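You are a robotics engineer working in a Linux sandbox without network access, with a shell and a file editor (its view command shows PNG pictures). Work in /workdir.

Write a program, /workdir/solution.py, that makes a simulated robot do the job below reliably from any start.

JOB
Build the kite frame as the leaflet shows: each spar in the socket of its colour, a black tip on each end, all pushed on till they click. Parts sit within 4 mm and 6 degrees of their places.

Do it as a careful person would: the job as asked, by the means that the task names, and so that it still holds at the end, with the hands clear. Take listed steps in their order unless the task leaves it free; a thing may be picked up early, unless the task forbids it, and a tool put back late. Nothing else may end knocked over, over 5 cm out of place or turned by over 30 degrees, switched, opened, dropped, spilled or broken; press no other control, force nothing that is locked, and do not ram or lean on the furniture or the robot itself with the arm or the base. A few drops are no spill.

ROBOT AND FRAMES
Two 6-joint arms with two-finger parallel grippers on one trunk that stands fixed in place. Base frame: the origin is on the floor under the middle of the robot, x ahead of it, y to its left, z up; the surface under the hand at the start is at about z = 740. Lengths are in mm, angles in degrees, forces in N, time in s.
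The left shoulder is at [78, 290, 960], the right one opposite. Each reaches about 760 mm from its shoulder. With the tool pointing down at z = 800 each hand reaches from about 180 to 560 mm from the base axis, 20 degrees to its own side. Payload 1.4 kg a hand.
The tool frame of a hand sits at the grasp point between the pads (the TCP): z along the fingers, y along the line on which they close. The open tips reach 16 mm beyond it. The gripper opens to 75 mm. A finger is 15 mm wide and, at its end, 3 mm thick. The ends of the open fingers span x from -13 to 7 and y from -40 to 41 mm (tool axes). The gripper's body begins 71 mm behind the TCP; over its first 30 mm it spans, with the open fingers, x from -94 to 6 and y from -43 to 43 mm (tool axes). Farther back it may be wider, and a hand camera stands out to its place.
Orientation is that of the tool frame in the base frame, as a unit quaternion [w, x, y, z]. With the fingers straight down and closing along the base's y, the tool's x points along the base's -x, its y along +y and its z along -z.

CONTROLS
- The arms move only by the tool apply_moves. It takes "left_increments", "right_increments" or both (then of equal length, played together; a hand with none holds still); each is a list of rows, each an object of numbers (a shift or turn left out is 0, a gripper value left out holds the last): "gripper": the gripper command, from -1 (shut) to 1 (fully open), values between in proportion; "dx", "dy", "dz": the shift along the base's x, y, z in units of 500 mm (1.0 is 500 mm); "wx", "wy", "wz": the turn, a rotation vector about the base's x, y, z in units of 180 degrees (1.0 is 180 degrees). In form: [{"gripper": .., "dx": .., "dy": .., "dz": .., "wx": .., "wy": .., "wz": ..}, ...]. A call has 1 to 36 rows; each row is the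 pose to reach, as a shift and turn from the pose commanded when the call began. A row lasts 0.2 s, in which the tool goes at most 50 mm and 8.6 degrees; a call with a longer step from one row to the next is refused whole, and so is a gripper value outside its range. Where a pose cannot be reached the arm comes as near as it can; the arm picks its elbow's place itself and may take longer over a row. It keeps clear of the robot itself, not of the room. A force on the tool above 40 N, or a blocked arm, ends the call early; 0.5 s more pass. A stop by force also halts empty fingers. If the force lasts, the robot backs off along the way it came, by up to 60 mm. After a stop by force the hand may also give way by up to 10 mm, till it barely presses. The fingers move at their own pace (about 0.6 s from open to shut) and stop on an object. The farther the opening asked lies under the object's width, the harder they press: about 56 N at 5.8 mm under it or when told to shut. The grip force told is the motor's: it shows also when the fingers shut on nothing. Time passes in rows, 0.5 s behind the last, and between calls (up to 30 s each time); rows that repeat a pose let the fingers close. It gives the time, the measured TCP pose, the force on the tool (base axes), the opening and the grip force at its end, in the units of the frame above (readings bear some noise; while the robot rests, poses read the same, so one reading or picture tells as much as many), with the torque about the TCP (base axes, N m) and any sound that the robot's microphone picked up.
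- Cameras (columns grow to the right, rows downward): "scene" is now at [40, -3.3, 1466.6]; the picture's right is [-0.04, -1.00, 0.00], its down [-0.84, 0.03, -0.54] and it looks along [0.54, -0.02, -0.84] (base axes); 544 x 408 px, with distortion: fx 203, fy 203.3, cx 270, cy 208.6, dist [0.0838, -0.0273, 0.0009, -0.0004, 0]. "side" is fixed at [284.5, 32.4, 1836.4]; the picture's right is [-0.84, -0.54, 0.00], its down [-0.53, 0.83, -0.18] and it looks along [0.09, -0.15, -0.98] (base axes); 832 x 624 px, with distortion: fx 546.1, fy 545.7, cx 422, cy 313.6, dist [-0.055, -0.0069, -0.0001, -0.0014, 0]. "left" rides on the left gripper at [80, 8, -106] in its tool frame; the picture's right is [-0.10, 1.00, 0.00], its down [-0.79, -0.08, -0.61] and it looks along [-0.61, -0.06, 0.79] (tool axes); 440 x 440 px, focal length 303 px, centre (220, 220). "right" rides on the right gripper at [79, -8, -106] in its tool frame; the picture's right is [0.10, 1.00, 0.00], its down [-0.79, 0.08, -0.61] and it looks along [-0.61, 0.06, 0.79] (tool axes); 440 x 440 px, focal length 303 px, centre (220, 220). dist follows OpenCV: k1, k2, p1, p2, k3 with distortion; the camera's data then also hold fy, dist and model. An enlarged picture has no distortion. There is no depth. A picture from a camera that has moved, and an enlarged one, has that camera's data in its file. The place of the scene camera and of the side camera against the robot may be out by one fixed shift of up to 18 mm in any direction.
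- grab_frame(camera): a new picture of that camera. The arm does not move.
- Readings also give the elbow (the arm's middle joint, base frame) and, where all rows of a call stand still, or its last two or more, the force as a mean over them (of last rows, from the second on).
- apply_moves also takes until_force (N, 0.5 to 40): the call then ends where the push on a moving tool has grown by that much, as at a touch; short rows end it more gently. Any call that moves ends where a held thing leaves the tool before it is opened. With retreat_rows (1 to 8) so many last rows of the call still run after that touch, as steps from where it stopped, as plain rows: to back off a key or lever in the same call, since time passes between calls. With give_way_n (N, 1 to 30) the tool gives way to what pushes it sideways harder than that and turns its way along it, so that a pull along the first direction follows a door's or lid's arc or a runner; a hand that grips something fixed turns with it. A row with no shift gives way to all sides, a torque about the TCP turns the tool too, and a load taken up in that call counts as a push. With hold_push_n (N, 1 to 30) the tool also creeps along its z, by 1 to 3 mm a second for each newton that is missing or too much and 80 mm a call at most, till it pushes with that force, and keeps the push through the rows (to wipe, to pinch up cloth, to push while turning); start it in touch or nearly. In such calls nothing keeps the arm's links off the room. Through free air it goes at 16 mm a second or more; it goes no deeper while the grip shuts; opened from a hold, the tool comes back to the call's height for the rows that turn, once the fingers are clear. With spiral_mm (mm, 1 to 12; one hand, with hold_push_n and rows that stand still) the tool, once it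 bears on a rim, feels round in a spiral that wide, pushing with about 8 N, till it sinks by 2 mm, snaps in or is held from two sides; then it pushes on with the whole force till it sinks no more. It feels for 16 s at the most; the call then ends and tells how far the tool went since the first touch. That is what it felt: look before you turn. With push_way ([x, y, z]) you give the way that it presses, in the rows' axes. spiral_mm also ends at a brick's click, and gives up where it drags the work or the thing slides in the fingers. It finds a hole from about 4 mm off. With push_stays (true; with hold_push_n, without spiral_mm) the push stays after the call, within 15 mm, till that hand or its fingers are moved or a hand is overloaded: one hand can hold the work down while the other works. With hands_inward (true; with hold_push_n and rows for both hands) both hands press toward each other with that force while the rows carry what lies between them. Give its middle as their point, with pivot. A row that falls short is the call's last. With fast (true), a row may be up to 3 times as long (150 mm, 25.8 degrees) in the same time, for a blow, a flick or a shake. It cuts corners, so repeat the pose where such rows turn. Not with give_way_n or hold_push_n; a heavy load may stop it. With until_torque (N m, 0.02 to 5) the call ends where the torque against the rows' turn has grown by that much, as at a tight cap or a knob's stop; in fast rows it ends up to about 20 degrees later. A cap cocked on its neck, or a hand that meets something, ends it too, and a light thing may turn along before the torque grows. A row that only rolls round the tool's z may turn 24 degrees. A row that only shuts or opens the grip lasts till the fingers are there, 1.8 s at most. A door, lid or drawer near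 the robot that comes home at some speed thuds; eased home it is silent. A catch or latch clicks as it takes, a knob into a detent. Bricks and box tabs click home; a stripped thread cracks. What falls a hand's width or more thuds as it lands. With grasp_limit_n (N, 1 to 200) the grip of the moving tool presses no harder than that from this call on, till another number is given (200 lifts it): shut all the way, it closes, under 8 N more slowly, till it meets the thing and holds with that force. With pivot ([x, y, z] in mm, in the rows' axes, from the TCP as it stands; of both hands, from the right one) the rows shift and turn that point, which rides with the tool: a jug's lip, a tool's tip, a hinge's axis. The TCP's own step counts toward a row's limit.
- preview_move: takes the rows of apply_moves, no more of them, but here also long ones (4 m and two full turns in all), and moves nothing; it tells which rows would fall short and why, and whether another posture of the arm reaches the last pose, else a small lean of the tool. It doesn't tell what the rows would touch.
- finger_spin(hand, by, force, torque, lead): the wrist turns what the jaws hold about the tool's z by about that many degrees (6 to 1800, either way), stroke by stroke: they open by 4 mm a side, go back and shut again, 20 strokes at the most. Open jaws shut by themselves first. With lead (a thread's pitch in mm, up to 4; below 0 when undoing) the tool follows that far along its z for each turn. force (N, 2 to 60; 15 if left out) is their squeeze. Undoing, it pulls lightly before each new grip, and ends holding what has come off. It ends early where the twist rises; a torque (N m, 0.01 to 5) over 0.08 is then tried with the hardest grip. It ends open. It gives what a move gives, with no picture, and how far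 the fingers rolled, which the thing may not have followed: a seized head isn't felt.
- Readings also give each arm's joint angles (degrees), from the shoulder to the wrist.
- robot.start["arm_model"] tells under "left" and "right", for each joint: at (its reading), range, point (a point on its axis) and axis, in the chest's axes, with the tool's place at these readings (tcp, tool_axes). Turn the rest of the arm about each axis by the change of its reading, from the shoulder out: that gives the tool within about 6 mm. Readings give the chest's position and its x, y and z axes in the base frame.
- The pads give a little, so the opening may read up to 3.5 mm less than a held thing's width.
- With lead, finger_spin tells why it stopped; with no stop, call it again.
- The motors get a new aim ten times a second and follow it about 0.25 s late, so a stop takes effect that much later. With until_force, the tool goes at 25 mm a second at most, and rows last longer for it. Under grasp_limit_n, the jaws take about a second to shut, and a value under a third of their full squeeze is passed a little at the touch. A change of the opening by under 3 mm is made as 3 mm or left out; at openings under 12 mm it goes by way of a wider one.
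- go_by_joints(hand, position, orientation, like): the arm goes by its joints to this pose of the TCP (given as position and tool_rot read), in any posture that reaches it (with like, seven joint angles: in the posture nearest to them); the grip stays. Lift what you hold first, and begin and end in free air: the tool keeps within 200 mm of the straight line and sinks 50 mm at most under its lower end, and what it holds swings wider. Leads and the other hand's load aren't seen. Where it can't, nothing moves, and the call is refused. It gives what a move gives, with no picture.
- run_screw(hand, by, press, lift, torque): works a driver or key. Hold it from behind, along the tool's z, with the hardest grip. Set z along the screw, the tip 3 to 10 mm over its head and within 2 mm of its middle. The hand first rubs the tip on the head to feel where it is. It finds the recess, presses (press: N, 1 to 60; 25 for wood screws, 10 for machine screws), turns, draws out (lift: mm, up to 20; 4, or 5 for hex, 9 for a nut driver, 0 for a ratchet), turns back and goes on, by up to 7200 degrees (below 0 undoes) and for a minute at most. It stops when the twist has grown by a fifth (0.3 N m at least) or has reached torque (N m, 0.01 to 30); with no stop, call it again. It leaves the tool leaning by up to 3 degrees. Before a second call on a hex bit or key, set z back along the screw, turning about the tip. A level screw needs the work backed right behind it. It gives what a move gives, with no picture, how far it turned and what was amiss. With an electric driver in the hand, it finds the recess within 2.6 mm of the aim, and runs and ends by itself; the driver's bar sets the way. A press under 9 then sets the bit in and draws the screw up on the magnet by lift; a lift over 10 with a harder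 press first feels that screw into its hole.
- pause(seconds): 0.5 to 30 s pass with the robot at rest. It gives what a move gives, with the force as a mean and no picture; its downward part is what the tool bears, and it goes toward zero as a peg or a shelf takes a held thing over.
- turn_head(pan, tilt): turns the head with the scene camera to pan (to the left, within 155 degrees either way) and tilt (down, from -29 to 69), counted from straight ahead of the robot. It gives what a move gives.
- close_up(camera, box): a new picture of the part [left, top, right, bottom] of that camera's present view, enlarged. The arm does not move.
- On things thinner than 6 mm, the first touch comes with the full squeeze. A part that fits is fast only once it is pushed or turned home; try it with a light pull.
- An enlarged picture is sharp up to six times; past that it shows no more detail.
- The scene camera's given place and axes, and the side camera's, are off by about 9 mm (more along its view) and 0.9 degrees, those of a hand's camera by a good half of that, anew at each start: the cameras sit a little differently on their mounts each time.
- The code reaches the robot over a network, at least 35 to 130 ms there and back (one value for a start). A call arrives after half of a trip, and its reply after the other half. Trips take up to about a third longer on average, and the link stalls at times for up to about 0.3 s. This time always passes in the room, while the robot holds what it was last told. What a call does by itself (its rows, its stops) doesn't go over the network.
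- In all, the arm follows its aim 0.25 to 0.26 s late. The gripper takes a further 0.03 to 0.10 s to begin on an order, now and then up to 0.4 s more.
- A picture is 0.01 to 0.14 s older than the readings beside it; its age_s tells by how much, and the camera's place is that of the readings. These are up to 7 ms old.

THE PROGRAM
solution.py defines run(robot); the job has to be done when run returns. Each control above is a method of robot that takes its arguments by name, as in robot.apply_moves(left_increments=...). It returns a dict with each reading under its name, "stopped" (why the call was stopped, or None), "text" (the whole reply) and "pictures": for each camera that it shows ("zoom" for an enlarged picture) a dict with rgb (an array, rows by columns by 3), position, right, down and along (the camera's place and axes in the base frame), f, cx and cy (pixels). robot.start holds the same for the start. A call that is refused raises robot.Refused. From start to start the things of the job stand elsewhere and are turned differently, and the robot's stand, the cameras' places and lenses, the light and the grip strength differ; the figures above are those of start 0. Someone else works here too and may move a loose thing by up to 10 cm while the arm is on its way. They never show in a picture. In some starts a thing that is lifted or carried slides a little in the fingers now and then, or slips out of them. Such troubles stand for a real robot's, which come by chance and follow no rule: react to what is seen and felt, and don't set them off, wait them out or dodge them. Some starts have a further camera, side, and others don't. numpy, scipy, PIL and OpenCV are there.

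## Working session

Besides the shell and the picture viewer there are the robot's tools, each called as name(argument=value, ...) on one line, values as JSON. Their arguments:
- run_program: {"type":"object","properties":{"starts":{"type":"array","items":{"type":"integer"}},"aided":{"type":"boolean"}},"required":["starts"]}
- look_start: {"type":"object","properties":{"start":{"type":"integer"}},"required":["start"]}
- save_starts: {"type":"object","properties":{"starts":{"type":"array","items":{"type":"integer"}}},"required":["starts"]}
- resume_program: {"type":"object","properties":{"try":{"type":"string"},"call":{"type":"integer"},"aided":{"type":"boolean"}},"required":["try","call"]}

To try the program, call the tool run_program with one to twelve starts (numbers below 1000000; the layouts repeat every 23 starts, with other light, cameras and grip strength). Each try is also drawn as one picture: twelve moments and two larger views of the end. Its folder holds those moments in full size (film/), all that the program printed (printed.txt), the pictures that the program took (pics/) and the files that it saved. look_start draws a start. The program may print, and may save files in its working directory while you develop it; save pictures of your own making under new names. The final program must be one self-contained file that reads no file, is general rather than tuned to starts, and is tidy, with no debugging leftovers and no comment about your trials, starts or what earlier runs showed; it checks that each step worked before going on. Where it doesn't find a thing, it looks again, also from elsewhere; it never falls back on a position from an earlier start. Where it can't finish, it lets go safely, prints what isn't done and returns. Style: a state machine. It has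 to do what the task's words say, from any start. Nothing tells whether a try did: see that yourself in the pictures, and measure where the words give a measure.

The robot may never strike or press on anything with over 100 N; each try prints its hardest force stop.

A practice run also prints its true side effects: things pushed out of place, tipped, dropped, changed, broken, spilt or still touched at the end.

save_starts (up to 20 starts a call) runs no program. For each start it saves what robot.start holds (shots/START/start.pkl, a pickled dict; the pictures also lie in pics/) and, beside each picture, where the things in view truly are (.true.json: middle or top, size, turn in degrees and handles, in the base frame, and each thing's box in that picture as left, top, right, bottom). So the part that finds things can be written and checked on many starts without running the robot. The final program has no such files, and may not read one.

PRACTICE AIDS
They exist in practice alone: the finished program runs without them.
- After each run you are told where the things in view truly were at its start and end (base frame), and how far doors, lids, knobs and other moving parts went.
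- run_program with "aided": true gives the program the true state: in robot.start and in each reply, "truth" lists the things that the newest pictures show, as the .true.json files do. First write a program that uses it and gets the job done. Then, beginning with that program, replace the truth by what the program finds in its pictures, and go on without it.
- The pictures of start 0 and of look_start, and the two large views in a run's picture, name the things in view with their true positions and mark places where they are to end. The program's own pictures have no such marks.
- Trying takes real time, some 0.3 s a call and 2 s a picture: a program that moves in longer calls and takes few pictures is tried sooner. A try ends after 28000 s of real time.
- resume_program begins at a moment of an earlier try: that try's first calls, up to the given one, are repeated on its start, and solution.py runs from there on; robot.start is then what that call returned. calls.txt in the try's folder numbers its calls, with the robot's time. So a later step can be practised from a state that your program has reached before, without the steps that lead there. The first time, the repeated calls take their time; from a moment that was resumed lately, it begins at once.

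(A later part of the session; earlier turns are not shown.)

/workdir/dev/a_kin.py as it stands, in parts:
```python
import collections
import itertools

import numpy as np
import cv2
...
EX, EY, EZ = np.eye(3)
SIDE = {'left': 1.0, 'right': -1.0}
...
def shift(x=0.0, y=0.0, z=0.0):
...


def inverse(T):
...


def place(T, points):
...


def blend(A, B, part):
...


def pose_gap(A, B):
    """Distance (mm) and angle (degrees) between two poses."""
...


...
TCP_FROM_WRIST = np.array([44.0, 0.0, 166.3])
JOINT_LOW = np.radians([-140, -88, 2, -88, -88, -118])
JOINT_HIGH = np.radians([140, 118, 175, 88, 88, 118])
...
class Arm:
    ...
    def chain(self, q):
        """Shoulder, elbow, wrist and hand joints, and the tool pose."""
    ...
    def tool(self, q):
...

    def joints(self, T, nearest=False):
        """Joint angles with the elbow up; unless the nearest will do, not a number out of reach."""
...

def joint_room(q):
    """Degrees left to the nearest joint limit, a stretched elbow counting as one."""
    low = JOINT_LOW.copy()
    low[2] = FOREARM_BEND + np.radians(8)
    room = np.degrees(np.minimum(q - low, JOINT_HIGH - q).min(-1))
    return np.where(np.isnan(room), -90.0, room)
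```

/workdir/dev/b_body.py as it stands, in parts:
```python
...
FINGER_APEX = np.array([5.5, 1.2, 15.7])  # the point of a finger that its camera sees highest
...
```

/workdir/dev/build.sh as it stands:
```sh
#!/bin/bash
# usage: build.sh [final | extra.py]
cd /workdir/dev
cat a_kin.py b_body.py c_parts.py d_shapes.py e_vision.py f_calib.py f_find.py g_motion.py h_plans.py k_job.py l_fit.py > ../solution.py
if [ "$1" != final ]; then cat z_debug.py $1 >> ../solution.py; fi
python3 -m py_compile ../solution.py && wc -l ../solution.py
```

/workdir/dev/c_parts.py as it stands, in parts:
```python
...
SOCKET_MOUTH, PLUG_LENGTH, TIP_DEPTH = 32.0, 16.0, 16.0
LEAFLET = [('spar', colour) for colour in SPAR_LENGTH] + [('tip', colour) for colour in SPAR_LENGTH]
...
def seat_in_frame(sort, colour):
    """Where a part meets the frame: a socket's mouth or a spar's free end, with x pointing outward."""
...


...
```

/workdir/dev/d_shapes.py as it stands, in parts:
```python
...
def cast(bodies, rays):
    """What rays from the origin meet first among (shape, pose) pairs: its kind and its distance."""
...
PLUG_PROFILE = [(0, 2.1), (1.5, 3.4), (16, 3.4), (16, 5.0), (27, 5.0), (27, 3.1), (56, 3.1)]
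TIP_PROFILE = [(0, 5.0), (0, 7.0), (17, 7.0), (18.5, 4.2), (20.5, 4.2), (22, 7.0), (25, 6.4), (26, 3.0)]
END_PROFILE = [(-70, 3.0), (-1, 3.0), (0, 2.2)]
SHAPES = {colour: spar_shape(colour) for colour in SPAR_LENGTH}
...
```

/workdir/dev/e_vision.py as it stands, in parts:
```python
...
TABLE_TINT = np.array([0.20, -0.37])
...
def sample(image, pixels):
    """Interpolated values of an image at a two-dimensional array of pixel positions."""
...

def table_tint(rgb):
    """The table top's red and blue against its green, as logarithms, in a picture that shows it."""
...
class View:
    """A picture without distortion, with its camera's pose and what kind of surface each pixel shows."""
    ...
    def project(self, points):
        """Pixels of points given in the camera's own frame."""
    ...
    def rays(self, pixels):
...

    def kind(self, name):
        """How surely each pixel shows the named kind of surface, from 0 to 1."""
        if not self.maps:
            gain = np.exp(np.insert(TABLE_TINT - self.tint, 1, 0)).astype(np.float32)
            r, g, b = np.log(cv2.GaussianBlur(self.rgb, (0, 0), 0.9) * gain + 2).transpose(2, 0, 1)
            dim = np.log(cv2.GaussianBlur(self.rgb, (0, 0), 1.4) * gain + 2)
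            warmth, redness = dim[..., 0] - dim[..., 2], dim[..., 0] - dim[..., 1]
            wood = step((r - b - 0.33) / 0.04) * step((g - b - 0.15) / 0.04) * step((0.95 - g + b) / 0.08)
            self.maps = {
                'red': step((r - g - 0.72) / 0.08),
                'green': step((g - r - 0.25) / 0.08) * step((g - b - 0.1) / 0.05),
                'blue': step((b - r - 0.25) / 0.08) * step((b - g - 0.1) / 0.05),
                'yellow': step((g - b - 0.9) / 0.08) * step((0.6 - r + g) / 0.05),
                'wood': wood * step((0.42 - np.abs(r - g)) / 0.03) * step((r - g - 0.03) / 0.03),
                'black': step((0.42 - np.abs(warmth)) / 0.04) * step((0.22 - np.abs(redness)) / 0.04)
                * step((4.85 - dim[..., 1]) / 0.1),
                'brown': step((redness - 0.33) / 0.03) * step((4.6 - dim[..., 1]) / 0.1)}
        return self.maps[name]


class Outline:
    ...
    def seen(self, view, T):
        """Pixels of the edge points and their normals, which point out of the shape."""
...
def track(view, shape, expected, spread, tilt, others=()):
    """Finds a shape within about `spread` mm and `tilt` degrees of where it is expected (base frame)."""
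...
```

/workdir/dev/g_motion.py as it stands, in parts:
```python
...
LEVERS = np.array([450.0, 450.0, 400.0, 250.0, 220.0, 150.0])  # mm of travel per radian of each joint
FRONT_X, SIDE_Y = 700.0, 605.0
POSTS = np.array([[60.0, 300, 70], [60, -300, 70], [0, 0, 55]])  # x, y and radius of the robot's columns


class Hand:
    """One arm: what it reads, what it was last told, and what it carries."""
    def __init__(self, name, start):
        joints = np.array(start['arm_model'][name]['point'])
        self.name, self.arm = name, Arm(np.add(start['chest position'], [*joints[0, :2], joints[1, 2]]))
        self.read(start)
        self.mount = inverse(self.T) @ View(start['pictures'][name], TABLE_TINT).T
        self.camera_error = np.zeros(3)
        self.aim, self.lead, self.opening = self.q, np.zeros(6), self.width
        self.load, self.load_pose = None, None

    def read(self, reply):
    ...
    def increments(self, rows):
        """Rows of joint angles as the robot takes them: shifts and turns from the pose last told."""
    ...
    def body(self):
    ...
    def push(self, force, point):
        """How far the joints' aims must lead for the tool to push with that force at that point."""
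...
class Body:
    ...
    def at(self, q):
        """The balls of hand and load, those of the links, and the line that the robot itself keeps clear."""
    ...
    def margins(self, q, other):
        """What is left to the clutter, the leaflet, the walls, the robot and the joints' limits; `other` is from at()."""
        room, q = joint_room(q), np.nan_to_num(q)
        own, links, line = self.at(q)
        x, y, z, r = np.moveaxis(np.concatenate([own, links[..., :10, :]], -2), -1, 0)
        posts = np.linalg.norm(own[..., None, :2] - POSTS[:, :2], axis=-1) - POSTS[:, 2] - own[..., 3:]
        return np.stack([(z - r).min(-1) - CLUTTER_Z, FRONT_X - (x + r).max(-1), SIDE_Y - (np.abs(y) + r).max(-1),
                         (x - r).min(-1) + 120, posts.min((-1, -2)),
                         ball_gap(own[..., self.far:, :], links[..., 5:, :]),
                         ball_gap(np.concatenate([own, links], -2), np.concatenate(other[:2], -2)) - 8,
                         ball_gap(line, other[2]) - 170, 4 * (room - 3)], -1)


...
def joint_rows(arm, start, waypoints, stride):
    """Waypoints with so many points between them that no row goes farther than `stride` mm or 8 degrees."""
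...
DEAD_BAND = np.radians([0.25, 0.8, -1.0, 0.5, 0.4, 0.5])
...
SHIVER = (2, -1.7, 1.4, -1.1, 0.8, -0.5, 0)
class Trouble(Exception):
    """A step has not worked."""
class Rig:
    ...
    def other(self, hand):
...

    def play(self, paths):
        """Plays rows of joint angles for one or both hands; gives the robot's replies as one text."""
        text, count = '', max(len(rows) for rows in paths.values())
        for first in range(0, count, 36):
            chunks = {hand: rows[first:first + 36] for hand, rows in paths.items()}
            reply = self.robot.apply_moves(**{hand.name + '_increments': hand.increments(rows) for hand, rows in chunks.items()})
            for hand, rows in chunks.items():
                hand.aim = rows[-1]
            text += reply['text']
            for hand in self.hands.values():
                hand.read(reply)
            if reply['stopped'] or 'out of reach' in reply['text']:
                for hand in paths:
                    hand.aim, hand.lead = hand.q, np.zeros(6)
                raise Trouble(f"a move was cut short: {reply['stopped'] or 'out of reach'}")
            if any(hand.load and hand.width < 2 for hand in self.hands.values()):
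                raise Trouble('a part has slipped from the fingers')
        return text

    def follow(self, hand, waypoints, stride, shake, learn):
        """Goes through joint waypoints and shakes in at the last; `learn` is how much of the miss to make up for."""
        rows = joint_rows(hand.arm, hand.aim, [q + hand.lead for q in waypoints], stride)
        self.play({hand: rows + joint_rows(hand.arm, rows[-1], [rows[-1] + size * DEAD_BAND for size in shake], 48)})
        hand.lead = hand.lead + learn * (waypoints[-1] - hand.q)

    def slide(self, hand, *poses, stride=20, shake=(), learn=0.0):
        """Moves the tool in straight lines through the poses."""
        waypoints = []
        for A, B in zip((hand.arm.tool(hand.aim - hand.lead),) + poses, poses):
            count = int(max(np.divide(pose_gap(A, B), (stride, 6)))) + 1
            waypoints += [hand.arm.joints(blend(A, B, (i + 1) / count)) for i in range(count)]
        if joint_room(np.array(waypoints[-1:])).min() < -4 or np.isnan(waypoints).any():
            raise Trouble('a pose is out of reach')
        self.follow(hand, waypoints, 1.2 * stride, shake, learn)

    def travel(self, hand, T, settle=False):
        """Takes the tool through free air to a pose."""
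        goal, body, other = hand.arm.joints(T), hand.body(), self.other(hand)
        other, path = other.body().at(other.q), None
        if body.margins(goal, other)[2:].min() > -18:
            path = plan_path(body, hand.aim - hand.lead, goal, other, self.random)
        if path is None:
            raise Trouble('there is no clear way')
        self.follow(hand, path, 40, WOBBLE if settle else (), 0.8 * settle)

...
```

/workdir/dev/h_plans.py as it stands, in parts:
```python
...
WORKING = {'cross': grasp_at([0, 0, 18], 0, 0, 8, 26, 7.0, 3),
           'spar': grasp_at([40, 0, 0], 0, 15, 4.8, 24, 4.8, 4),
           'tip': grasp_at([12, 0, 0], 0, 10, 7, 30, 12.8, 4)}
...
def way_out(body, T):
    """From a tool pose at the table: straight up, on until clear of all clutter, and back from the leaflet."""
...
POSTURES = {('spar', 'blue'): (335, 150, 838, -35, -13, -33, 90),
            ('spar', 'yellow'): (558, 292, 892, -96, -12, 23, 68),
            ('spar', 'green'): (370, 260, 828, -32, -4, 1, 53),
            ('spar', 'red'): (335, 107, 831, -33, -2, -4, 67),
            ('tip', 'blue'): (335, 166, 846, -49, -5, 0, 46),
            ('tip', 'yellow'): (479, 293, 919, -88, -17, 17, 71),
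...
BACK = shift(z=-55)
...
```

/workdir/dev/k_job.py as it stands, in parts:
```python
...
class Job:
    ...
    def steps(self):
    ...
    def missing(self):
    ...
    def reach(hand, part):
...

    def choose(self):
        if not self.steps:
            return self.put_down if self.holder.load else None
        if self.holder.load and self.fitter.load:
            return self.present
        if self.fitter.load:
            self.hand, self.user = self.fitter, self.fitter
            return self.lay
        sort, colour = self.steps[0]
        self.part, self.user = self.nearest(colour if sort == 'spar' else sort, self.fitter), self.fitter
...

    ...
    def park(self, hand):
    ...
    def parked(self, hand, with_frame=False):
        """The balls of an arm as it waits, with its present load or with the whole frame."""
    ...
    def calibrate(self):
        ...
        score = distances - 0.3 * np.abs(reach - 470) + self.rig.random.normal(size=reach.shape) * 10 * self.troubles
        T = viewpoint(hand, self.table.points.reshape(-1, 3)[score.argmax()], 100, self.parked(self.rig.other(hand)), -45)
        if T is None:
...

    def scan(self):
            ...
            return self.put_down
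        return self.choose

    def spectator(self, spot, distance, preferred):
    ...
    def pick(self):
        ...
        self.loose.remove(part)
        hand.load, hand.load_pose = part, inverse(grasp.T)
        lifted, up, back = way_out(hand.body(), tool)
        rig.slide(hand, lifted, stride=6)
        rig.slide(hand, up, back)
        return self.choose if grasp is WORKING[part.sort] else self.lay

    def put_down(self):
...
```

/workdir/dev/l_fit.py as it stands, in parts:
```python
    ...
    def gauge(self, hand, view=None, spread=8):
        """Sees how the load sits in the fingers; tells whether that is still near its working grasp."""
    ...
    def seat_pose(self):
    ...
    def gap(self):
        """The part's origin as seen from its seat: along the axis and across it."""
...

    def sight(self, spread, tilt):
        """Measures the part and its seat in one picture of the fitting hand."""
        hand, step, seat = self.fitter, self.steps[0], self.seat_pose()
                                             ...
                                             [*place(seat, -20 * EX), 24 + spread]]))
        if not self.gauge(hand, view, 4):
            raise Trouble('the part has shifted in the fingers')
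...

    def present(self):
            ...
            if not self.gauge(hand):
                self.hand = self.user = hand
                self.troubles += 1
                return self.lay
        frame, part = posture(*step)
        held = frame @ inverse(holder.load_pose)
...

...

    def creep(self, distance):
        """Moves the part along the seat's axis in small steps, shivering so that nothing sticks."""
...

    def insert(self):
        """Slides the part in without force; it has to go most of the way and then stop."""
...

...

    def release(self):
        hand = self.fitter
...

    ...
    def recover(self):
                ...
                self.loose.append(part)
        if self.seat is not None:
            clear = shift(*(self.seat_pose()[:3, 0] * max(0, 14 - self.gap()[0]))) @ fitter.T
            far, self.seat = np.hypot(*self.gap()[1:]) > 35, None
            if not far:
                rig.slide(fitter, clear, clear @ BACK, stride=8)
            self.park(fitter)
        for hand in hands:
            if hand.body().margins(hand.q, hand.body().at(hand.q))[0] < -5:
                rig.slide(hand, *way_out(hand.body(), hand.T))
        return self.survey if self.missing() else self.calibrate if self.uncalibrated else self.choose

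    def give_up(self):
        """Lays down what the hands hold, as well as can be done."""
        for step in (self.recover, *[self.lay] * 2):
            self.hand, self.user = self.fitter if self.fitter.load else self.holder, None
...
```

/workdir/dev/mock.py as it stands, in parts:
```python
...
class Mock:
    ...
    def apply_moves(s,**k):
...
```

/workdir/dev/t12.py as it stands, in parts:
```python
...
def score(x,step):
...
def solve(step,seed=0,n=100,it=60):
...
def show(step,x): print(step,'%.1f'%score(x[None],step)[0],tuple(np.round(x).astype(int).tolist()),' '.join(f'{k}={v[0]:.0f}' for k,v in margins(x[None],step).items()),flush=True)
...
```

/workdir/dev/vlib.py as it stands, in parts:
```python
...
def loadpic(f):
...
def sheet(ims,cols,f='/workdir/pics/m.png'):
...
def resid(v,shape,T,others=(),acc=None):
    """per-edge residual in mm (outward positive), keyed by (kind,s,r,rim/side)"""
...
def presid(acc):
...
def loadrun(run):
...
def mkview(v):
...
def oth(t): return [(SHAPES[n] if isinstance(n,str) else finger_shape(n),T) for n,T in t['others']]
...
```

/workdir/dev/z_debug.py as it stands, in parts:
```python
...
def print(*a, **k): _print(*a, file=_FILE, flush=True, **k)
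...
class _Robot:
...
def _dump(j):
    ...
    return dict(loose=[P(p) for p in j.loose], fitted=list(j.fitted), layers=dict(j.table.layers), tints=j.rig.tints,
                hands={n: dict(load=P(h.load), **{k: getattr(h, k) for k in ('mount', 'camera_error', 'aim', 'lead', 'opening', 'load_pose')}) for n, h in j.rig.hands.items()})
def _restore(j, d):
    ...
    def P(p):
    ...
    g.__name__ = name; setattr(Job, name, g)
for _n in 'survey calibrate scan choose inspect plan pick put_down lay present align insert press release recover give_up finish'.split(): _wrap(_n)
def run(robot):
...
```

View /workdir/pics/m.png

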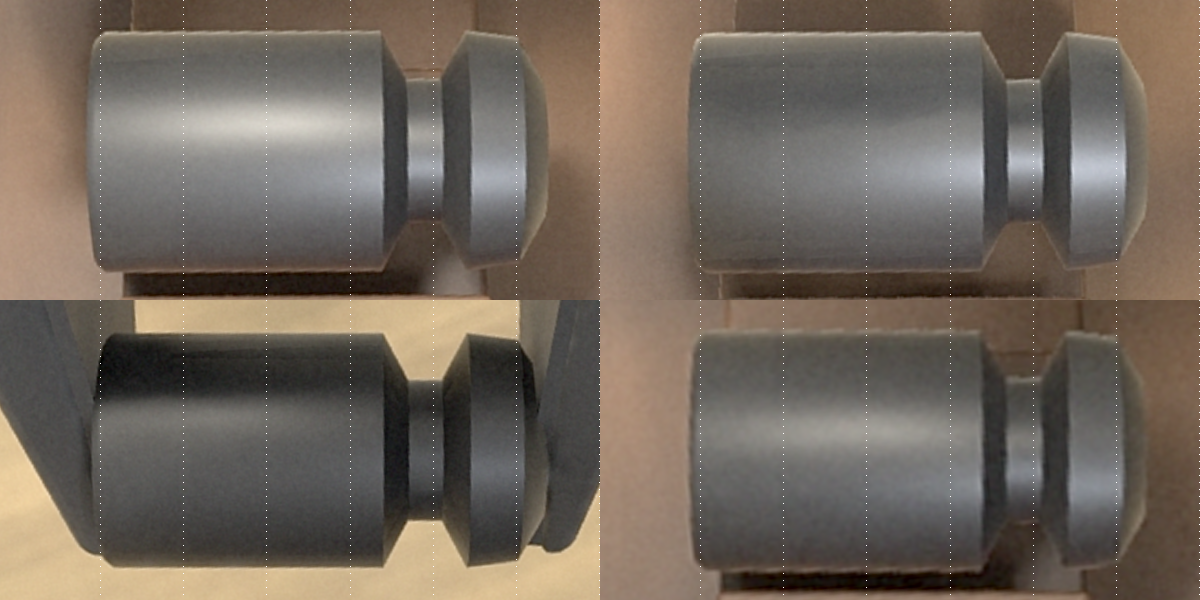

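```bash
cd /workdir/dev; cat > t16.py <<'E'
exec(open('/workdir/dev/vlib.py').read())
V,TR=loadrun('019'); st=pickle.load(open('/workdir/shots/0/start.pkl','rb')); HL,HR=Hand('left',st),Hand('right',st)
def pts(arm,q):
    s,e,w,h,T=arm.chain(q); return dict(e=e,w=w,h=h,g=place(T,[-44,0,-110]),b=place(T,[-44,0,-65]),cam=place(T,[80,0,-110]))
for call,F in ((555,12),(555,13.5),(599,15),(192,15),(275,30),(495,15)):
    t=[t for t in TR if V[t['view']]['call']<=call][-2:]; tl=V[t[0]['view']]['tools']; P=t[0]['T']; u=P[:3,0]
    HL.T=tl['left'][0]; HR.T=shift(*(-u*23))@tl['right'][0]; HL.q=HL.arm.joints(HL.T); HR.q=HR.arm.joints(HR.T); M=P[:3,3]-7*u
    qL=HL.q+HL.push(F*u,M); qR=HR.arm.joints(shift(*(-u*31))@tl['right'][0])+HR.push(-F*u,M)
    a,b=pts(HL.arm,qL),pts(HR.arm,qR); a0=pts(HL.arm,HL.q)
    print(call,F,t[0]['name'],' '.join(f'{i}{j}={np.linalg.norm(a[i]-b[j]):.0f}' for i in a for j in b if np.linalg.norm(a[i]-b[j])<200))
    print('      vs still left',' '.join(f'{i}{j}={np.linalg.norm(a0[i]-b[j]):.0f}' for i in a for j in b if np.linalg.norm(a0[i]-b[j])<200))
E
python3 t16.py; cd ..; export OMP_NUM_THREADS=1; python3 - <<'E'
exec(open('/workdir/dev/t12.py').read().split("if __name__")[0])
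for s in LEAFLET: show(s,np.array(POSTURES[s],float))
E
```

```text
555 12 green gg=178 gb=169 bh=194 bg=161 bb=146 camw=127 camh=94 camg=93 camb=114 camcam=140
      vs still left hg=198 hb=190 gg=166 gb=149 bh=196 bg=152 bb=124 bcam=197 camw=136 camh=105 camg=91 camb=104 camcam=97
555 13.5 green gg=182 gb=175 bh=195 bg=166 bb=155 camw=126 camh=94 camg=97 camb=120 camcam=152
      vs still left hg=197 hb=190 gh=198 gg=165 gb=149 bh=193 bg=150 bb=124 camw=133 camh=100 camg=88 camb=101 camcam=103
599 15 green hg=195 hb=199 gh=183 gg=164 gb=162 bh=176 bg=150 bb=141 camw=112 camh=75 camg=77 camb=103 camcam=121
      vs still left hh=199 hg=183 hb=181 gh=184 gg=154 gb=141 gcam=192 bh=184 bg=143 bb=118 bcam=193 camw=132 camh=96 camg=80 camb=94 camcam=81
192 15 blue gb=197 bh=199 bg=175 bb=167 camb=174
      vs still left gg=183 gb=165 bh=191 bg=150 bb=126
275 30 yellow gb=190 bg=189 bb=178
      vs still left bb=190 camb=199
495 15 yellow hb=198 gg=183 gb=155 bg=163 bb=128 camb=193
      vs still left gb=181 bg=197 bb=161 camg=180 camb=158
('spar', 'blue') 13.1 (335, 150, 838, -35, -13, -33, 90) jH=33 jI=39 jF=42 look=34 hands=22 frame=49 room=33 wrist=45 see=41 _ffmm=176 _down=61
('spar', 'yellow') 10.8 (558, 292, 892, -96, -12, 23, 68) jH=35 jI=28 jF=38 look=36 hands=24 frame=49 room=35 wrist=49 see=38 _ffmm=179 _down=94
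('spar', 'green') 11.5 (370, 260, 828, -32, -4, 1, 53) jH=40 jI=31 jF=39 look=38 hands=19 frame=49 room=30 wrist=34 see=31 _ffmm=208 _down=57
('spar', 'red') 7.9 (335, 107, 831, -33, -2, -4, 67) jH=32 jI=35 jF=29 look=30 hands=19 frame=23 room=29 wrist=20 see=33 _ffmm=242 _down=66
('tip', 'blue') 20.7 (335, 166, 846, -49, -5, 0, 46) jH=35 jI=39 jF=43 look=38 hands=74 frame=31 room=38 wrist=41 see=205 _ffmm=222 _down=54
('tip', 'yellow') 12.6 (479, 293, 919, -88, -17, 17, 71) jH=31 jI=29 jF=37 look=46 hands=65 frame=31 room=35 wrist=72 see=178 _ffmm=172 _down=96
('tip', 'green') 21.2 (335, 206, 845, -34, -2, 1, 44) jH=35 jI=39 jF=40 look=43 hands=72 frame=31 room=39 wrist=41 see=192 _ffmm=217 _down=51
('tip', 'red') 17.8 (335, 0, 880, -36, -12, -18, 66) jH=35 jI=44 jF=34 look=43 hands=51 frame=31 room=38 wrist=38 see=168 _ffmm=252 _down=59
```

```bash
cd /workdir/dev; grep -n 'stopped in row' ../runs/019_start0/log.txt | head -1 | cut -c1-700; python3 - <<'E'
s=open('d_shapes.py').read()
s=s.replace("TIP_PROFILE = [(0, 5.0), (0, 7.0), (17, 7.0), (18.5, 4.2), (20.5, 4.2), (22, 7.0), (25, 6.4), (26, 3.0)]","TIP_PROFILE = [(0, 5.2), (0, 6.4), (0.5, 7.0), (16.5, 7.0), (18, 4.2), (20, 4.2), (21.5, 7.0), (24.5, 6.5), (26, 3.0)]")
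s=s.replace("END_PROFILE = [(-70, 3.0), (-1, 3.0), (0, 2.2)]","END_PROFILE = [(-70, 3.0), (-1.2, 3.0), (0, 1.9)]")
open('d_shapes.py','w').write(s)
E
cat > f_calib.py <<'E'


def fingertip(view, expected):
    """The pixel of a fingertip's apex near the expected one, or None unless a clean grey wedge stands before wood."""
    zoom = view.f / 300
    offsets = np.arange(-55, 55, 0.25) * zoom
    red, _, blue = np.moveaxis(sample(view.balanced(0.8 * zoom), np.dstack(np.meshgrid(offsets, offsets)) + expected), -1, 0)
    warmth = red - blue
    for wood in (0.5 * red, None):
        if wood is None:
            wood = warmth[top - 16:top - 8, column - 8:column + 8].mean() * np.minimum(1, cv2.blur(red, (41, 41)) / 30)
        labels = cv2.connectedComponents((warmth < 0.45 * wood).astype(np.uint8))[1]
        finger = labels == np.bincount(labels[-1], minlength=2)[1:].argmax() + 1
        top = finger.any(1).argmax()
        if not 16 <= top < len(offsets) - 70 or not finger.any():
            return None
        column = int(np.flatnonzero(finger[top + 6]).mean())
    widths = finger[[top + 12, top + 32, top + 64]].sum(1) / 4
    return widths, expected + [offsets[0] + np.flatnonzero(finger[top + 6]).mean() * 0.25 * zoom, offsets[top]]
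E
python3 - <<'E'
s=open('e_vision.py').read()
s=s.replace('''    def kind(self, name):''','''    def balanced(self, blur):
        """The picture, blurred and freed of its camera's colour cast."""
        return cv2.GaussianBlur(self.rgb, (0, 0), blur) * np.exp(np.insert(TABLE_TINT - self.tint, 1, 0)).astype(np.float32)

    def kind(self, name):''')
s=s.replace('''            gain = np.exp(np.insert(TABLE_TINT - self.tint, 1, 0)).astype(np.float32)
            r, g, b = np.log(cv2.GaussianBlur(self.rgb, (0, 0), 0.9) * gain + 2).transpose(2, 0, 1)
            dim = np.log(cv2.GaussianBlur(self.rgb, (0, 0), 1.4) * gain + 2)
''','''            r, g, b = np.log(self.balanced(0.9) + 2).transpose(2, 0, 1)
            dim = np.log(self.balanced(1.4) + 2)
''')
open('e_vision.py','w').write(s)
exec(open('vlib.py').read())
ims=[]
for f in [f'/workdir/runs/019_start0/pics/{n}.png' for n in ('021_left','034_right','038_right')]+[f'/workdir/shots/{i}/pics/000_{h}.png' for i,h in ((1,'left'),(2,'right'),(5,'left'),(7,'right'),(9,'left'))]:
    p=loadpic(f); v=View(p,table_tint(p['rgb'])); b=v.balanced(.8); w=(b[...,0]-b[...,2])/(b[...,0]+8)
    ims.append(np.dstack([np.clip(128+w[130:300,90:360]*250,0,255).astype(np.uint8)]*3))
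sheet(ims,4)
V,TR=loadrun('019'); acc={}
for n in (3,6,13):
    v=mkview(V[n]); t=max([t for t in TR if t['view']==n],key=lambda t:t['support']); f=track(v,SHAPES['tip'],t['T'],8,8,oth(t)); print(f.support); resid(v,SHAPES['tip'],f.T,oth(t),acc)
presid(acc)
E
```

```text
468:   >> 561 stopped in row 9 (right hand): the force on the tool passed its limit at 40 N (the readings are from after the stop); the commanded pose is now the measured one ['stops so far: 1, the hardest at 40 N', 'stopped in row 9 (right hand): the force on the tool passed its limit at 40 N (the readings are from after the stop); the commanded pose is now the measured one']
0.7750133167613636
0.7578154823996804
0.9021271121117377
    ['black', 'rim', 0.0, 6.4, True] 39 0.02 +- 0.11
    ['black', 'rim', 0.5, 7.0, False] 8 -0.11 +- 0.25
    ['black', 'rim', 0.5, 7.0, True] 13 0.11 +- 0.14
    ['black', 'rim', 16.5, 7.0, False] 35 0.03 +- 0.08
    ['black', 'rim', 16.5, 7.0, True] 15 0.04 +- 0.08
    ['black', 'rim', 18.0, 4.2, False] 28 -0.02 +- 0.02
    ['black', 'rim', 18.0, 4.2, True] 5 -0.03 +- 0.05
    ['black', 'rim', 20.0, 4.2, False] 30 -0.00 +- 0.06
    ['black', 'rim', 21.5, 7.0, False] 37 -0.05 +- 0.11
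    ['black', 'rim', 21.5, 7.0, True] 10 0.01 +- 0.11
    ['black', 'rim', 24.5, 6.5, False] 27 0.05 +- 0.02
    ['black', 'rim', 24.5, 6.5, True] 22 0.02 +- 0.07
    ['black', 'rim', 26.0, 3.0, True] 17 0.09 +- 0.17
    ['black', 'side', 0, 7.0, True] 39 -0.04 +- 0.07
    ['black', 'side', 8, 7.0, True] 48 -0.05 +- 0.05
    ['black', 'side', 16, 4.0, True] 12 -0.02 +- 0.04
    ['black', 'side', 16, 5.0, True] 12 -0.03 +- 0.08
    ['black', 'side', 16, 6.5, True] 14 -0.00 +- 0.07
    ['black', 'side', 16, 7.0, True] 16 -0.01 +- 0.05
    ['black', 'side', 24, 4.0, True] 4 0.12 +- 0.05
    ['black', 'side', 24, 5.5, True] 4 -0.08 +- 0.06
    ['black', 'side', 24, 6.5, True] 6 0.03 +- 0.03
```

View /workdir/pics/m.png

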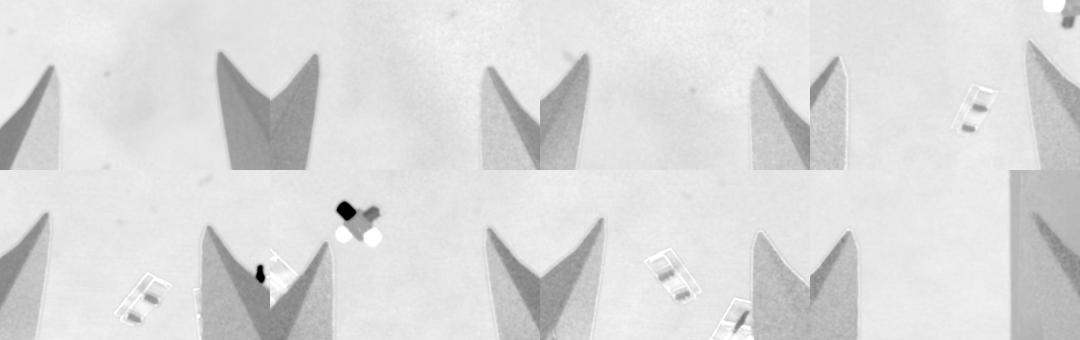

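```bash
cd /workdir/dev; cat > f_calib.py <<'E'


def fingertip(view, expected):
    """The pixel of a fingertip's apex near the expected one, or None unless a clean grey wedge stands before wood."""
    zoom = view.f / 300
    offsets = np.arange(-65, 65, 0.25) * zoom
    colours = sample(view.balanced(0.8 * zoom), np.dstack(np.meshgrid(offsets, offsets)) + expected)
    warmth = colours[..., 0] - colours[..., 2]
    behind = cv2.morphologyEx(cv2.blur(warmth, (9, 9)), cv2.MORPH_CLOSE, np.ones((1, 141)))
    count, labels, stats, _ = cv2.connectedComponentsWithStats(((warmth < 0.6 * behind) & (behind > 12)).astype(np.uint8))
    for label in np.argsort(-stats[1:, cv2.CC_STAT_AREA])[:3] + 1:
        finger, top = labels == label, stats[label, cv2.CC_STAT_TOP]
        if 16 <= top < len(offsets) - 70:
            widths = finger[[top + 12, top + 32, top + 64]].sum(1) / 4
            if ((widths > (6, 9.5, 15)) & (widths < (11, 17, 27))).all():
                return expected + [offsets[0] + np.flatnonzero(finger[top + 6]).mean() * 0.25 * zoom, offsets[top]]
    return None


def camera_error(view, tool, opening):
    """How far a hand's camera truly sits from its given place (tool axes), or None if that cannot be seen."""
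    apexes = place(inverse(view.T) @ tool, FINGER_APEX * [[1, -1, 1], [1, 1, 1]] + np.outer([-1, 1], EY) * opening / 2)
    pixels = [fingertip(view, pixel) for pixel in view.project(apexes)]
    if any(pixel is None for pixel in pixels):
        return None
    across = [np.eye(3) - np.outer(ray, ray) for ray in view.rays(np.array(pixels))]
    error = np.linalg.solve(sum(across), sum(P @ apex for P, apex in zip(across, apexes)))
    if np.abs(view.project(apexes - error) - pixels).max() > view.f / 120 or np.linalg.norm(error) > 32:
        return None
    return tool[:3, :3].T @ view.T[:3, :3] @ error
E
cat > t17.py <<'E'
exec(open('/workdir/dev/vlib.py').read())
def go(f,st,h):
    p=loadpic(f); v=View(p,table_tint(st['pictures'][h]['rgb'])); H=Hand(h,st); e=camera_error(v,v.T@inverse(H.mount),75.)
    return 'None' if e is None else str(e.round(1))
st=pickle.load(open('/workdir/shots/0/start.pkl','rb'))
for n in ('021_left','023_left','025_left','028_left','032_right','034_right','036_right','038_right'): print(n,go(f'/workdir/runs/019_start0/pics/{n}.png',st,n.split('_')[1]))
for i in range(23):
    st=pickle.load(open(f'/workdir/shots/{i}/start.pkl','rb')); print(i,[go(f'/workdir/shots/{i}/pics/000_{h}.png',st,h) for h in SIDE],end='; ')
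E
python3 t17.py
```

```text
021_left [-1.  -2.7  4.7]
023_left [-1.1 -2.7  4.9]
025_left [-1.  -2.7  4.8]
028_left [-1.  -2.8  5.1]
032_right [-3.7 -1.1  8.1]
034_right [-3.9 -1.1  8.4]
036_right [-3.8 -1.   8.1]
038_right [-3.5 -1.1  7.9]
0 ['[-1.2 -2.7  5. ]', 'None']; 1 ['[-15.    2.3  16.8]', 'None']; 2 ['None', '[-2.2  1.1 -4. ]']; 3 ['[-4.9  1.2  4. ]', '[-4.   0.2 -2.9]']; 4 ['[-0.  -4.5  0.2]', 'None']; 5 ['[ 2.1 -2.8  2. ]', 'None']; 6 ['[ 0.3 -2.5  2.8]', 'None']; 7 ['None', '[ 0.9 -5.2 -5. ]']; 8 ['None', 'None']; 9 ['[-11.2  -0.4  13.1]', '[ 3.5 -6.4 -2.9]']; 10 ['None', '[ 3.2  6.2 -1.6]']; 11 ['None', '[-0.3 -4.   2.5]']; 12 ['None', '[ 4.  -0.8  0.6]']; 13 ['[-3.9  3.1  6.9]', 'None']; 14 ['None', 'None']; 15 ['[ 2.1 -2.  -0.9]', '[ 7.6  0.4 -7.1]']; 16 ['[-3.8  1.4  6.1]', 'None']; 17 ['[-5.4 -3.7 10.1]', '[-0.7  0.5 -1.8]']; 18 ['[ 0.9 -6.6 -0.2]', '[ 2.9  0.5 -2.6]']; 19 ['[-2.6  4.6  5.4]', 'None']; 20 ['[-6.9  4.8 -6.7]', '[-0.2  0.6 -3. ]']; 21 ['[-0.5 -8.   2.1]', 'None']; 22 ['[-2.  -2.1  3.3]', '[-3.8 -3.  13.4]']; 
```

```bash
cd /workdir/dev; python3 - <<'E'
s=open('g_motion.py').read()
s=s.replace('''FRONT_X, SIDE_Y = 700.0, 605.0
''','''FRONT_X, SIDE_Y = 700.0, 605.0
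PLATE_X, PLATE_Z = 158.0, 865.0  # the front and the top of the plate that carries the arms
''')
s=s.replace('''                         (x - r).min(-1) + 120, posts.min((-1, -2)),
''','''                         np.minimum(x - r + 120, np.maximum(x - r - PLATE_X, z - r - PLATE_Z)).min(-1), posts.min((-1, -2)),
''')
a=s.index("    def play(self"); b=s.index("    def follow(self")
s=s[:a]+'''    def play(self, paths, strict=True):
        """Plays rows of joint angles for one or both hands; gives the robot's replies as one text."""
        text, count = '', max(len(rows) for rows in paths.values())
        for first in range(0, count, 36):
            chunks = {hand: rows[first:first + 36] for hand, rows in paths.items()}
            reply = self.robot.apply_moves(**{hand.name + '_increments': hand.increments(rows) for hand, rows in chunks.items()})
            text += reply['text']
            for hand in self.hands.values():
                hand.read(reply)
            for hand, rows in chunks.items():
                hand.aim = rows[-1]
                short = re.search(hand.name + r' hand out of reach.*?row ([\\d, ]+)', reply['text'])
                if reply['stopped'] or (short and str(len(rows)) in re.findall(r'\\d+', short[1])):
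                    hand.aim, hand.lead = hand.q, np.zeros(6)
            if reply['stopped'] or (strict and 'out of reach' in reply['text']):
                raise Trouble(f"a move was cut short: {reply['stopped'] or 'out of reach'}")
            if any(hand.load and hand.width < 2 for hand in self.hands.values()):
                raise Trouble('a part has slipped from the fingers')
        return text

'''+s[b:]
s=s.replace('''        self.play({hand: rows + joint_rows(hand.arm, rows[-1], [rows[-1] + size * DEAD_BAND for size in shake], 48)})
''','''        rows += joint_rows(hand.arm, rows[-1], [rows[-1] + size * DEAD_BAND for size in shake], 48)
        self.play({hand: [within_limits(row, 0.3) for row in rows]})
''')
a=s.index("    def slide(self"); b=s.index("    def travel(self")
s=s[:a]+'''    def slide(self, hand, *poses, stride=20, shake=(), learn=0.0, slack=4.0):
        """Moves the tool in straight lines through the poses, which it may miss by `slack` mm for want of reach."""
        waypoints = []
        for A, B in zip((hand.arm.tool(hand.aim - hand.lead),) + poses, poses):
            count = int(max(np.divide(pose_gap(A, B), (stride, 6)))) + 1
            for T in (blend(A, B, (i + 1) / count) for i in range(count)):
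                waypoints.append(within_limits(hand.arm.joints(T, nearest=True), 1))
                if pose_gap(hand.arm.tool(waypoints[-1]), T)[0] > slack:
                    raise Trouble('a pose is out of reach')
        self.follow(hand, waypoints, 1.2 * stride, shake, learn)

'''+s[b:]
s=s.replace("goal, body, other = hand.arm.joints(T), hand.body(), self.other(hand)","goal, body, other = within_limits(hand.arm.joints(T, nearest=True), 4), hand.body(), self.other(hand)")
open('g_motion.py','w').write(s)

s=open('a_kin.py').read()
s=s.replace("import itertools\n","import itertools\nimport re\n")
a=s.index("def joint_room")
s=s[:a]+'''def joint_room(q):
    """Degrees left to the nearest joint limit."""
    room = np.degrees(np.minimum(q - JOINT_LOW, JOINT_HIGH - q).min(-1))
    return np.where(np.isnan(room), -90.0, room)


def within_limits(q, degrees):
    return np.clip(q, JOINT_LOW + np.radians(degrees), JOINT_HIGH - np.radians(degrees))
'''
s=s.replace("JOINT_LOW = np.radians([-140, -88, 2, -88, -88, -118])","JOINT_LOW = np.radians([-140, -88, 20, -88, -88, -118])  # the elbow is never quite stretched")
open('a_kin.py','w').write(s)

s=open('k_job.py').read()
s=s.replace('''        if self.holder.load and self.fitter.load:
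            return self.present
        if self.fitter.load:
            self.hand, self.user = self.fitter, self.fitter
            return self.lay
''','''        if self.holder.load and self.fitter.load:
            return self.present
''')
s=s.replace('''    def choose(self):
''','''    def choose(self):
        for hand in (self.fitter, self.holder):
            if hand.load and not (hand.working and self.holder.load):
                self.hand, self.user = hand, self.holder if hand.load.sort == 'cross' else self.fitter
                return self.lay
''')
s=s.replace("hand.load, hand.load_pose = part, inverse(grasp.T)","hand.load, hand.load_pose, hand.working = part, inverse(grasp.T), grasp is WORKING[part.sort]")
s=s.replace("        return self.choose if grasp is WORKING[part.sort] else self.lay\n","        return self.choose\n")
s=s.replace("[score.argmax()], 100, self.parked(self.rig.other(hand)), -45)","[score.argmax()], 130, self.parked(self.rig.other(hand)), -65)")
s=s.replace("rig.slide(hand, up, back)","rig.slide(hand, up, back, slack=20)")
open('k_job.py','w').write(s)
s=open('g_motion.py').read()
s=s.replace("        self.load, self.load_pose = None, None\n","        self.load, self.load_pose, self.working = None, None, False  # working: the load is held fit for fitting\n")
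open('g_motion.py','w').write(s)

s=open('l_fit.py').read()
s=s.replace('''    def sight(self, spread, tilt):
        """Measures the part and its seat in one picture of the fitting hand."""''','''    def sight(self, spread, tilt, apart=True):
        """Measures the seat, and the part too while they are apart, in one picture of the fitting hand."""''')
s=s.replace("        if not self.gauge(hand, view, 4):","        if apart and not self.gauge(hand, view, 4):")
s=s.replace('''                self.hand = self.user = hand
                self.troubles += 1
                return self.lay
''','''                hand.working = False
                raise Trouble(f'the {hand.load.name} does not sit right in the fingers')
''')
a=s.index("    def creep(self"); b=s.index("    def release(self")
s=s[:a]+'''    def creep(self, distance, stride):
        """Moves the part along the seat's axis in steps, shivering so that nothing sticks."""
        hand, count = self.fitter, int(np.ceil(abs(distance) / stride))
        start, way = hand.arm.tool(hand.aim), self.seat_pose()[:3, 0]
        aims = [hand.arm.joints(shift(*(way * distance * (i + 1) / count)) @ start, nearest=True) for i in range(count)]
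        self.rig.play({hand: [aim + size * DEAD_BAND for aim in aims for size in SHIVER]}, strict=False)

    def insert(self):
        """Slides the part in without force; it has to go most of the way, and to be seen on the seat's axis."""
        depth = PLUG_LENGTH if self.steps[0][0] == 'spar' else TIP_DEPTH
        self.creep(-self.gap()[0] - depth - 7, 4.4)
        print('in', self.gap())
        if self.gap()[0] < -depth / 2:
            self.sight(14, 4, apart=False)
            print('seen', self.gap())
            if np.hypot(*self.gap()[1:]) < 5:
                return self.press
        self.misses += 1
        if self.misses % 5 == 0:
            raise Trouble('the part does not find its seat')
        self.creep(depth + 16, 16)
        return self.align

    def press(self):
        """Both hands push toward each other, harder each time, until the part clicks."""
        holder, fitter, step = self.holder, self.fitter, self.steps[0]
        for force in (15, 20, 25, 30):
            seat, part = holder.T @ holder.load_pose @ seat_in_frame(*step), fitter.T @ fitter.load_pose
            rise = np.linspace(0, 1, 3 + force // 4)
            ramp = np.concatenate([rise[1:], [1], rise[::-1]])[:, None]
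            heard = self.rig.play({holder: holder.aim + ramp * holder.push(force * seat[:3, 0], seat[:3, 3]),
                                   fitter: fitter.aim + ramp * fitter.push(-force * part[:3, 0], part[:3, 3])}, strict=False)
            print('press', force, self.gap(), [l for l in heard.split('\\n') if 'heard' in l])
            if 'snap' in heard or 'click' in heard:
                break
        return self.test

    def test(self):
        """Draws the fitting hand back a little: a part that is fast takes the frame along."""
        before = self.gap()[0]
        self.creep(27, 14)
        print('pull', self.gap())
        if self.gap()[0] - before > 10:
            raise Trouble('the part is not fast')
        self.creep(-18, 18)
        return self.release

'''+s[b:]
a=s.index("        if self.seat is not None:\n            clear"); b=s.index("        return self.survey if self.missing() else self.calibrate")
s=s[:a]+'''        if self.seat is not None:
            if fitter.load and self.holder.load and self.gap()[0] < 8 and np.hypot(*self.gap()[1:]) < 25:
                before = self.gap()[0]
                self.creep(max(20, 14 - before), 10)
                if before < -8 and self.gap()[0] - before < 8:
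                    self.creep(before - 14, 18)
                    return self.release
            self.seat = None
            rig.slide(fitter, fitter.T @ BACK, stride=12, slack=40)
            self.park(fitter)
        for hand in hands:
            if hand.body().margins(hand.q, hand.body().at(hand.q))[0] < -5:
                rig.slide(hand, *way_out(hand.body(), hand.T), slack=40)
'''+s[b:]
open('l_fit.py','w').write(s)
s=open('z_debug.py').read()
s=s.replace("insert press release","insert press test release").replace("'opening', 'load_pose')","'opening', 'load_pose', 'working')")
open('z_debug.py','w').write(s)
E
sed -i 's/^def insert(self):/def insert(self):/' mock.py; export OMP_NUM_THREADS=1 OPENBLAS_NUM_THREADS=1; (timeout 100 python3 mock.py 3 19 0 > /tmp/m1.txt 2>&1 &  timeout 100 python3 mock.py 6 22 16 > /tmp/m2.txt 2>&1; wait); cat /tmp/m1.txt /tmp/m2.txt | cut -c1-320; ./build.sh
```

```text
The kite frame is built.
3 239 calls 128 pics 2492 rows 9s L:tip/48 (371,-47)r96 L:tip/45 (353,-123)r57 L:cro/0 (400,240)r110 L:cro R:blu/20 (363,-466)r79 R:blu R:yel/28 (367,-366)r81 R:yel R:gre/28 (367,-366)r81 R:gre R:red/20 (367,-366)r81 R:red R:tip R:tip R:tip/0 (417,-107)r106 R:tip R:tip/0 (417,-107)r106 R:tip (460,200)r65
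The kite frame is built.
19 245 calls 128 pics 2625 rows 9s L:tip/10 (369,31)r96 R:red/47 (407,-346)r114 L:tip/20 (343,-147)r71 L:cro/10 (380,480)r80 L:cro R:blu/41 (474,-303)r59 R:blu R:yel/47 (340,-407)r64 R:yel R:gre/47 (340,-407)r49 R:gre R:red R:tip R:tip R:tip/10 (389,-391)r116 R:tip R:tip/10 (440,-387)r171 R:tip (460,160)r62
The kite frame is built.
0 243 calls 131 pics 2550 rows 9s L:tip/0 (411,-11)r81 L:tip/0 (409,66)r53 L:cro/20 (480,220)r86 L:cro R:blu/0 (360,-193)r30 R:blu R:yel/0 (327,-214)r54 R:yel R:gre/0 (354,-163)r72 R:gre R:red/10 (379,-139)r99 R:red R:tip R:tip R:tip/0 (417,-127)r146 R:tip R:tip/0 (440,-187)r148 R:tip (460,120)r65
The kite frame is built.
6 245 calls 131 pics 2558 rows 11s L:tip/28 (343,-107)r70 L:tip/35 (331,13)r56 R:cro/20 (440,80)r85 L:cro R:blu/0 (486,-117)r51 R:blu R:yel/0 (334,-403)r54 R:yel R:gre/0 (334,-383)r54 R:gre R:red/0 (334,-383)r54 R:red R:tip R:tip R:tip/10 (451,-51)r131 R:tip R:tip/20 (451,-51)r131 R:tip (460,280)r65
The kite frame is built.
22 239 calls 127 pics 2507 rows 8s L:tip/10 (369,11)r96 L:tip/20 (343,-167)r71 L:cro/10 (400,480)r85 L:cro R:blu/10 (374,-303)r94 R:blu R:yel/20 (407,-346)r98 R:yel R:gre/10 (427,-374)r96 R:gre R:red/28 (387,-366)r94 R:red R:tip R:tip R:tip/35 (517,-247)r191 R:tip R:tip/41 (494,-149)r216 R:tip (480,120)r55
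The kite frame is built.
16 232 calls 127 pics 2455 rows 8s L:tip/30 (369,-109)r96 R:blu/30 (347,-326)r54 L:red/41 (374,117)r59 L:tip/36 (329,-169)r51 L:cro R:blu R:yel/47 (387,-386)r65 R:yel R:gre/28 (367,-386)r74 R:gre R:red R:tip R:tip R:tip/0 (434,-149)r101 R:tip R:tip/10 (366,-189)r96 R:tip (460,400)r50
1646 ../solution.py
```

run_program(starts=[0,3])

```text
start 0: the program ran to its end; ended at 1401 s after 606 calls; force stops 0; side effects: none; picture: runs/023_start0/film.png
truly, at the start (base frame, mm): centre cross middle [531.0, 52.0, 757.0], turned 156.0 degrees; yellow spar middle [510.0, -218.0, 759.0], turned -123.0 degrees; spar tip middle [385.0, 340.0, 761.0], turned 12.0 degrees; blue spar middle [536.0, -194.0, 759.0], turned -123.0 degrees; spar tip middle [405.0, -394.0, 761.0], turned 22.0 degrees; red spar middle [554.0, -166.0, 759.0], turned -123.0 degrees; spar tip middle [428.0, 350.0, 761.0], turned 12.0 degrees; green spar middle [499.0, -252.0, 759.0], turned -123.0 degrees; spar tip middle [445.0, -378.0, 761.0], turned 22.0 degrees; tip board middle [406.0, 344.0, 748.0], turned -77.0 degrees; tip board middle [425.0, -387.0, 748.0], turned -68.0 degrees
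truly, at the end (base frame, mm): centre cross middle [400.0, 224.0, 757.0], turned -47.0 degrees; yellow spar middle [349.0, 278.0, 748.0], turned -140.0 degrees; spar tip middle [279.0, -15.0, 747.0], turned 58.0 degrees; blue spar middle [494.0, 124.0, 748.0], turned 44.0 degrees; spar tip middle [405.0, -394.0, 761.0], turned 22.0 degrees; red spar middle [551.0, -169.0, 759.0], turned -123.0 degrees; spar tip middle [316.0, 81.0, 747.0], turned 44.0 degrees; green spar middle [343.0, -210.0, 744.0], turned 29.0 degrees; spar tip middle [445.0, -378.0, 761.0], turned 22.0 degrees; tip board middle [405.0, 346.0, 748.0], turned -78.0 degrees; tip board middle [425.0, -387.0, 748.0], turned -68.0 degrees; spar rest middle [517.0, -207.0, 750.0], turned -122.0 degrees
15 recoveries; Not done: green spar, red spar, tip of the blue spar, tip of the yellow spar, tip of the green spar, tip of the red spar

start 3: the program ran to its end; ended at 1357 s after 621 calls; force stops 0; side effects: none; picture: runs/023_start3/film.png
truly, at the start (base frame, mm): centre cross middle [472.0, 199.0, 757.0], turned 151.0 degrees; yellow spar middle [629.0, -189.0, 759.0], turned -67.0 degrees; spar tip middle [682.0, 425.0, 761.0], turned -38.0 degrees; blue spar middle [624.0, -154.0, 759.0], turned -67.0 degrees; spar tip middle [435.0, -254.0, 761.0], turned -15.0 degrees; red spar middle [611.0, -123.0, 759.0], turned -67.0 degrees; spar tip middle [716.0, 398.0, 761.0], turned -38.0 degrees; green spar middle [650.0, -217.0, 759.0], turned -67.0 degrees; spar tip middle [478.0, -265.0, 761.0], turned -15.0 degrees; tip board middle [455.0, -260.0, 748.0], turned -105.0 degrees
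truly, at the end (base frame, mm): centre cross middle [501.0, 282.0, 757.0], turned -87.0 degrees; yellow spar middle [496.0, 356.0, 748.0], turned 7.0 degrees; spar tip middle [294.0, 80.0, 747.0], turned -99.0 degrees; blue spar middle [509.0, 145.0, 747.0], turned 4.0 degrees; spar tip middle [435.0, -254.0, 761.0], turned -15.0 degrees; red spar middle [360.0, -453.0, 744.0], turned -76.0 degrees; spar tip middle [311.0, -47.0, 747.0], turned -95.0 degrees; green spar middle [404.0, 276.0, 748.0], turned 93.0 degrees; spar tip middle [478.0, -265.0, 761.0], turned -15.0 degrees; tip board middle [455.0, -260.0, 748.0], turned -105.0 degrees
26 recoveries; Not done: red spar, tip of the blue spar, tip of the yellow spar, tip of the green spar, tip of the red spar
```

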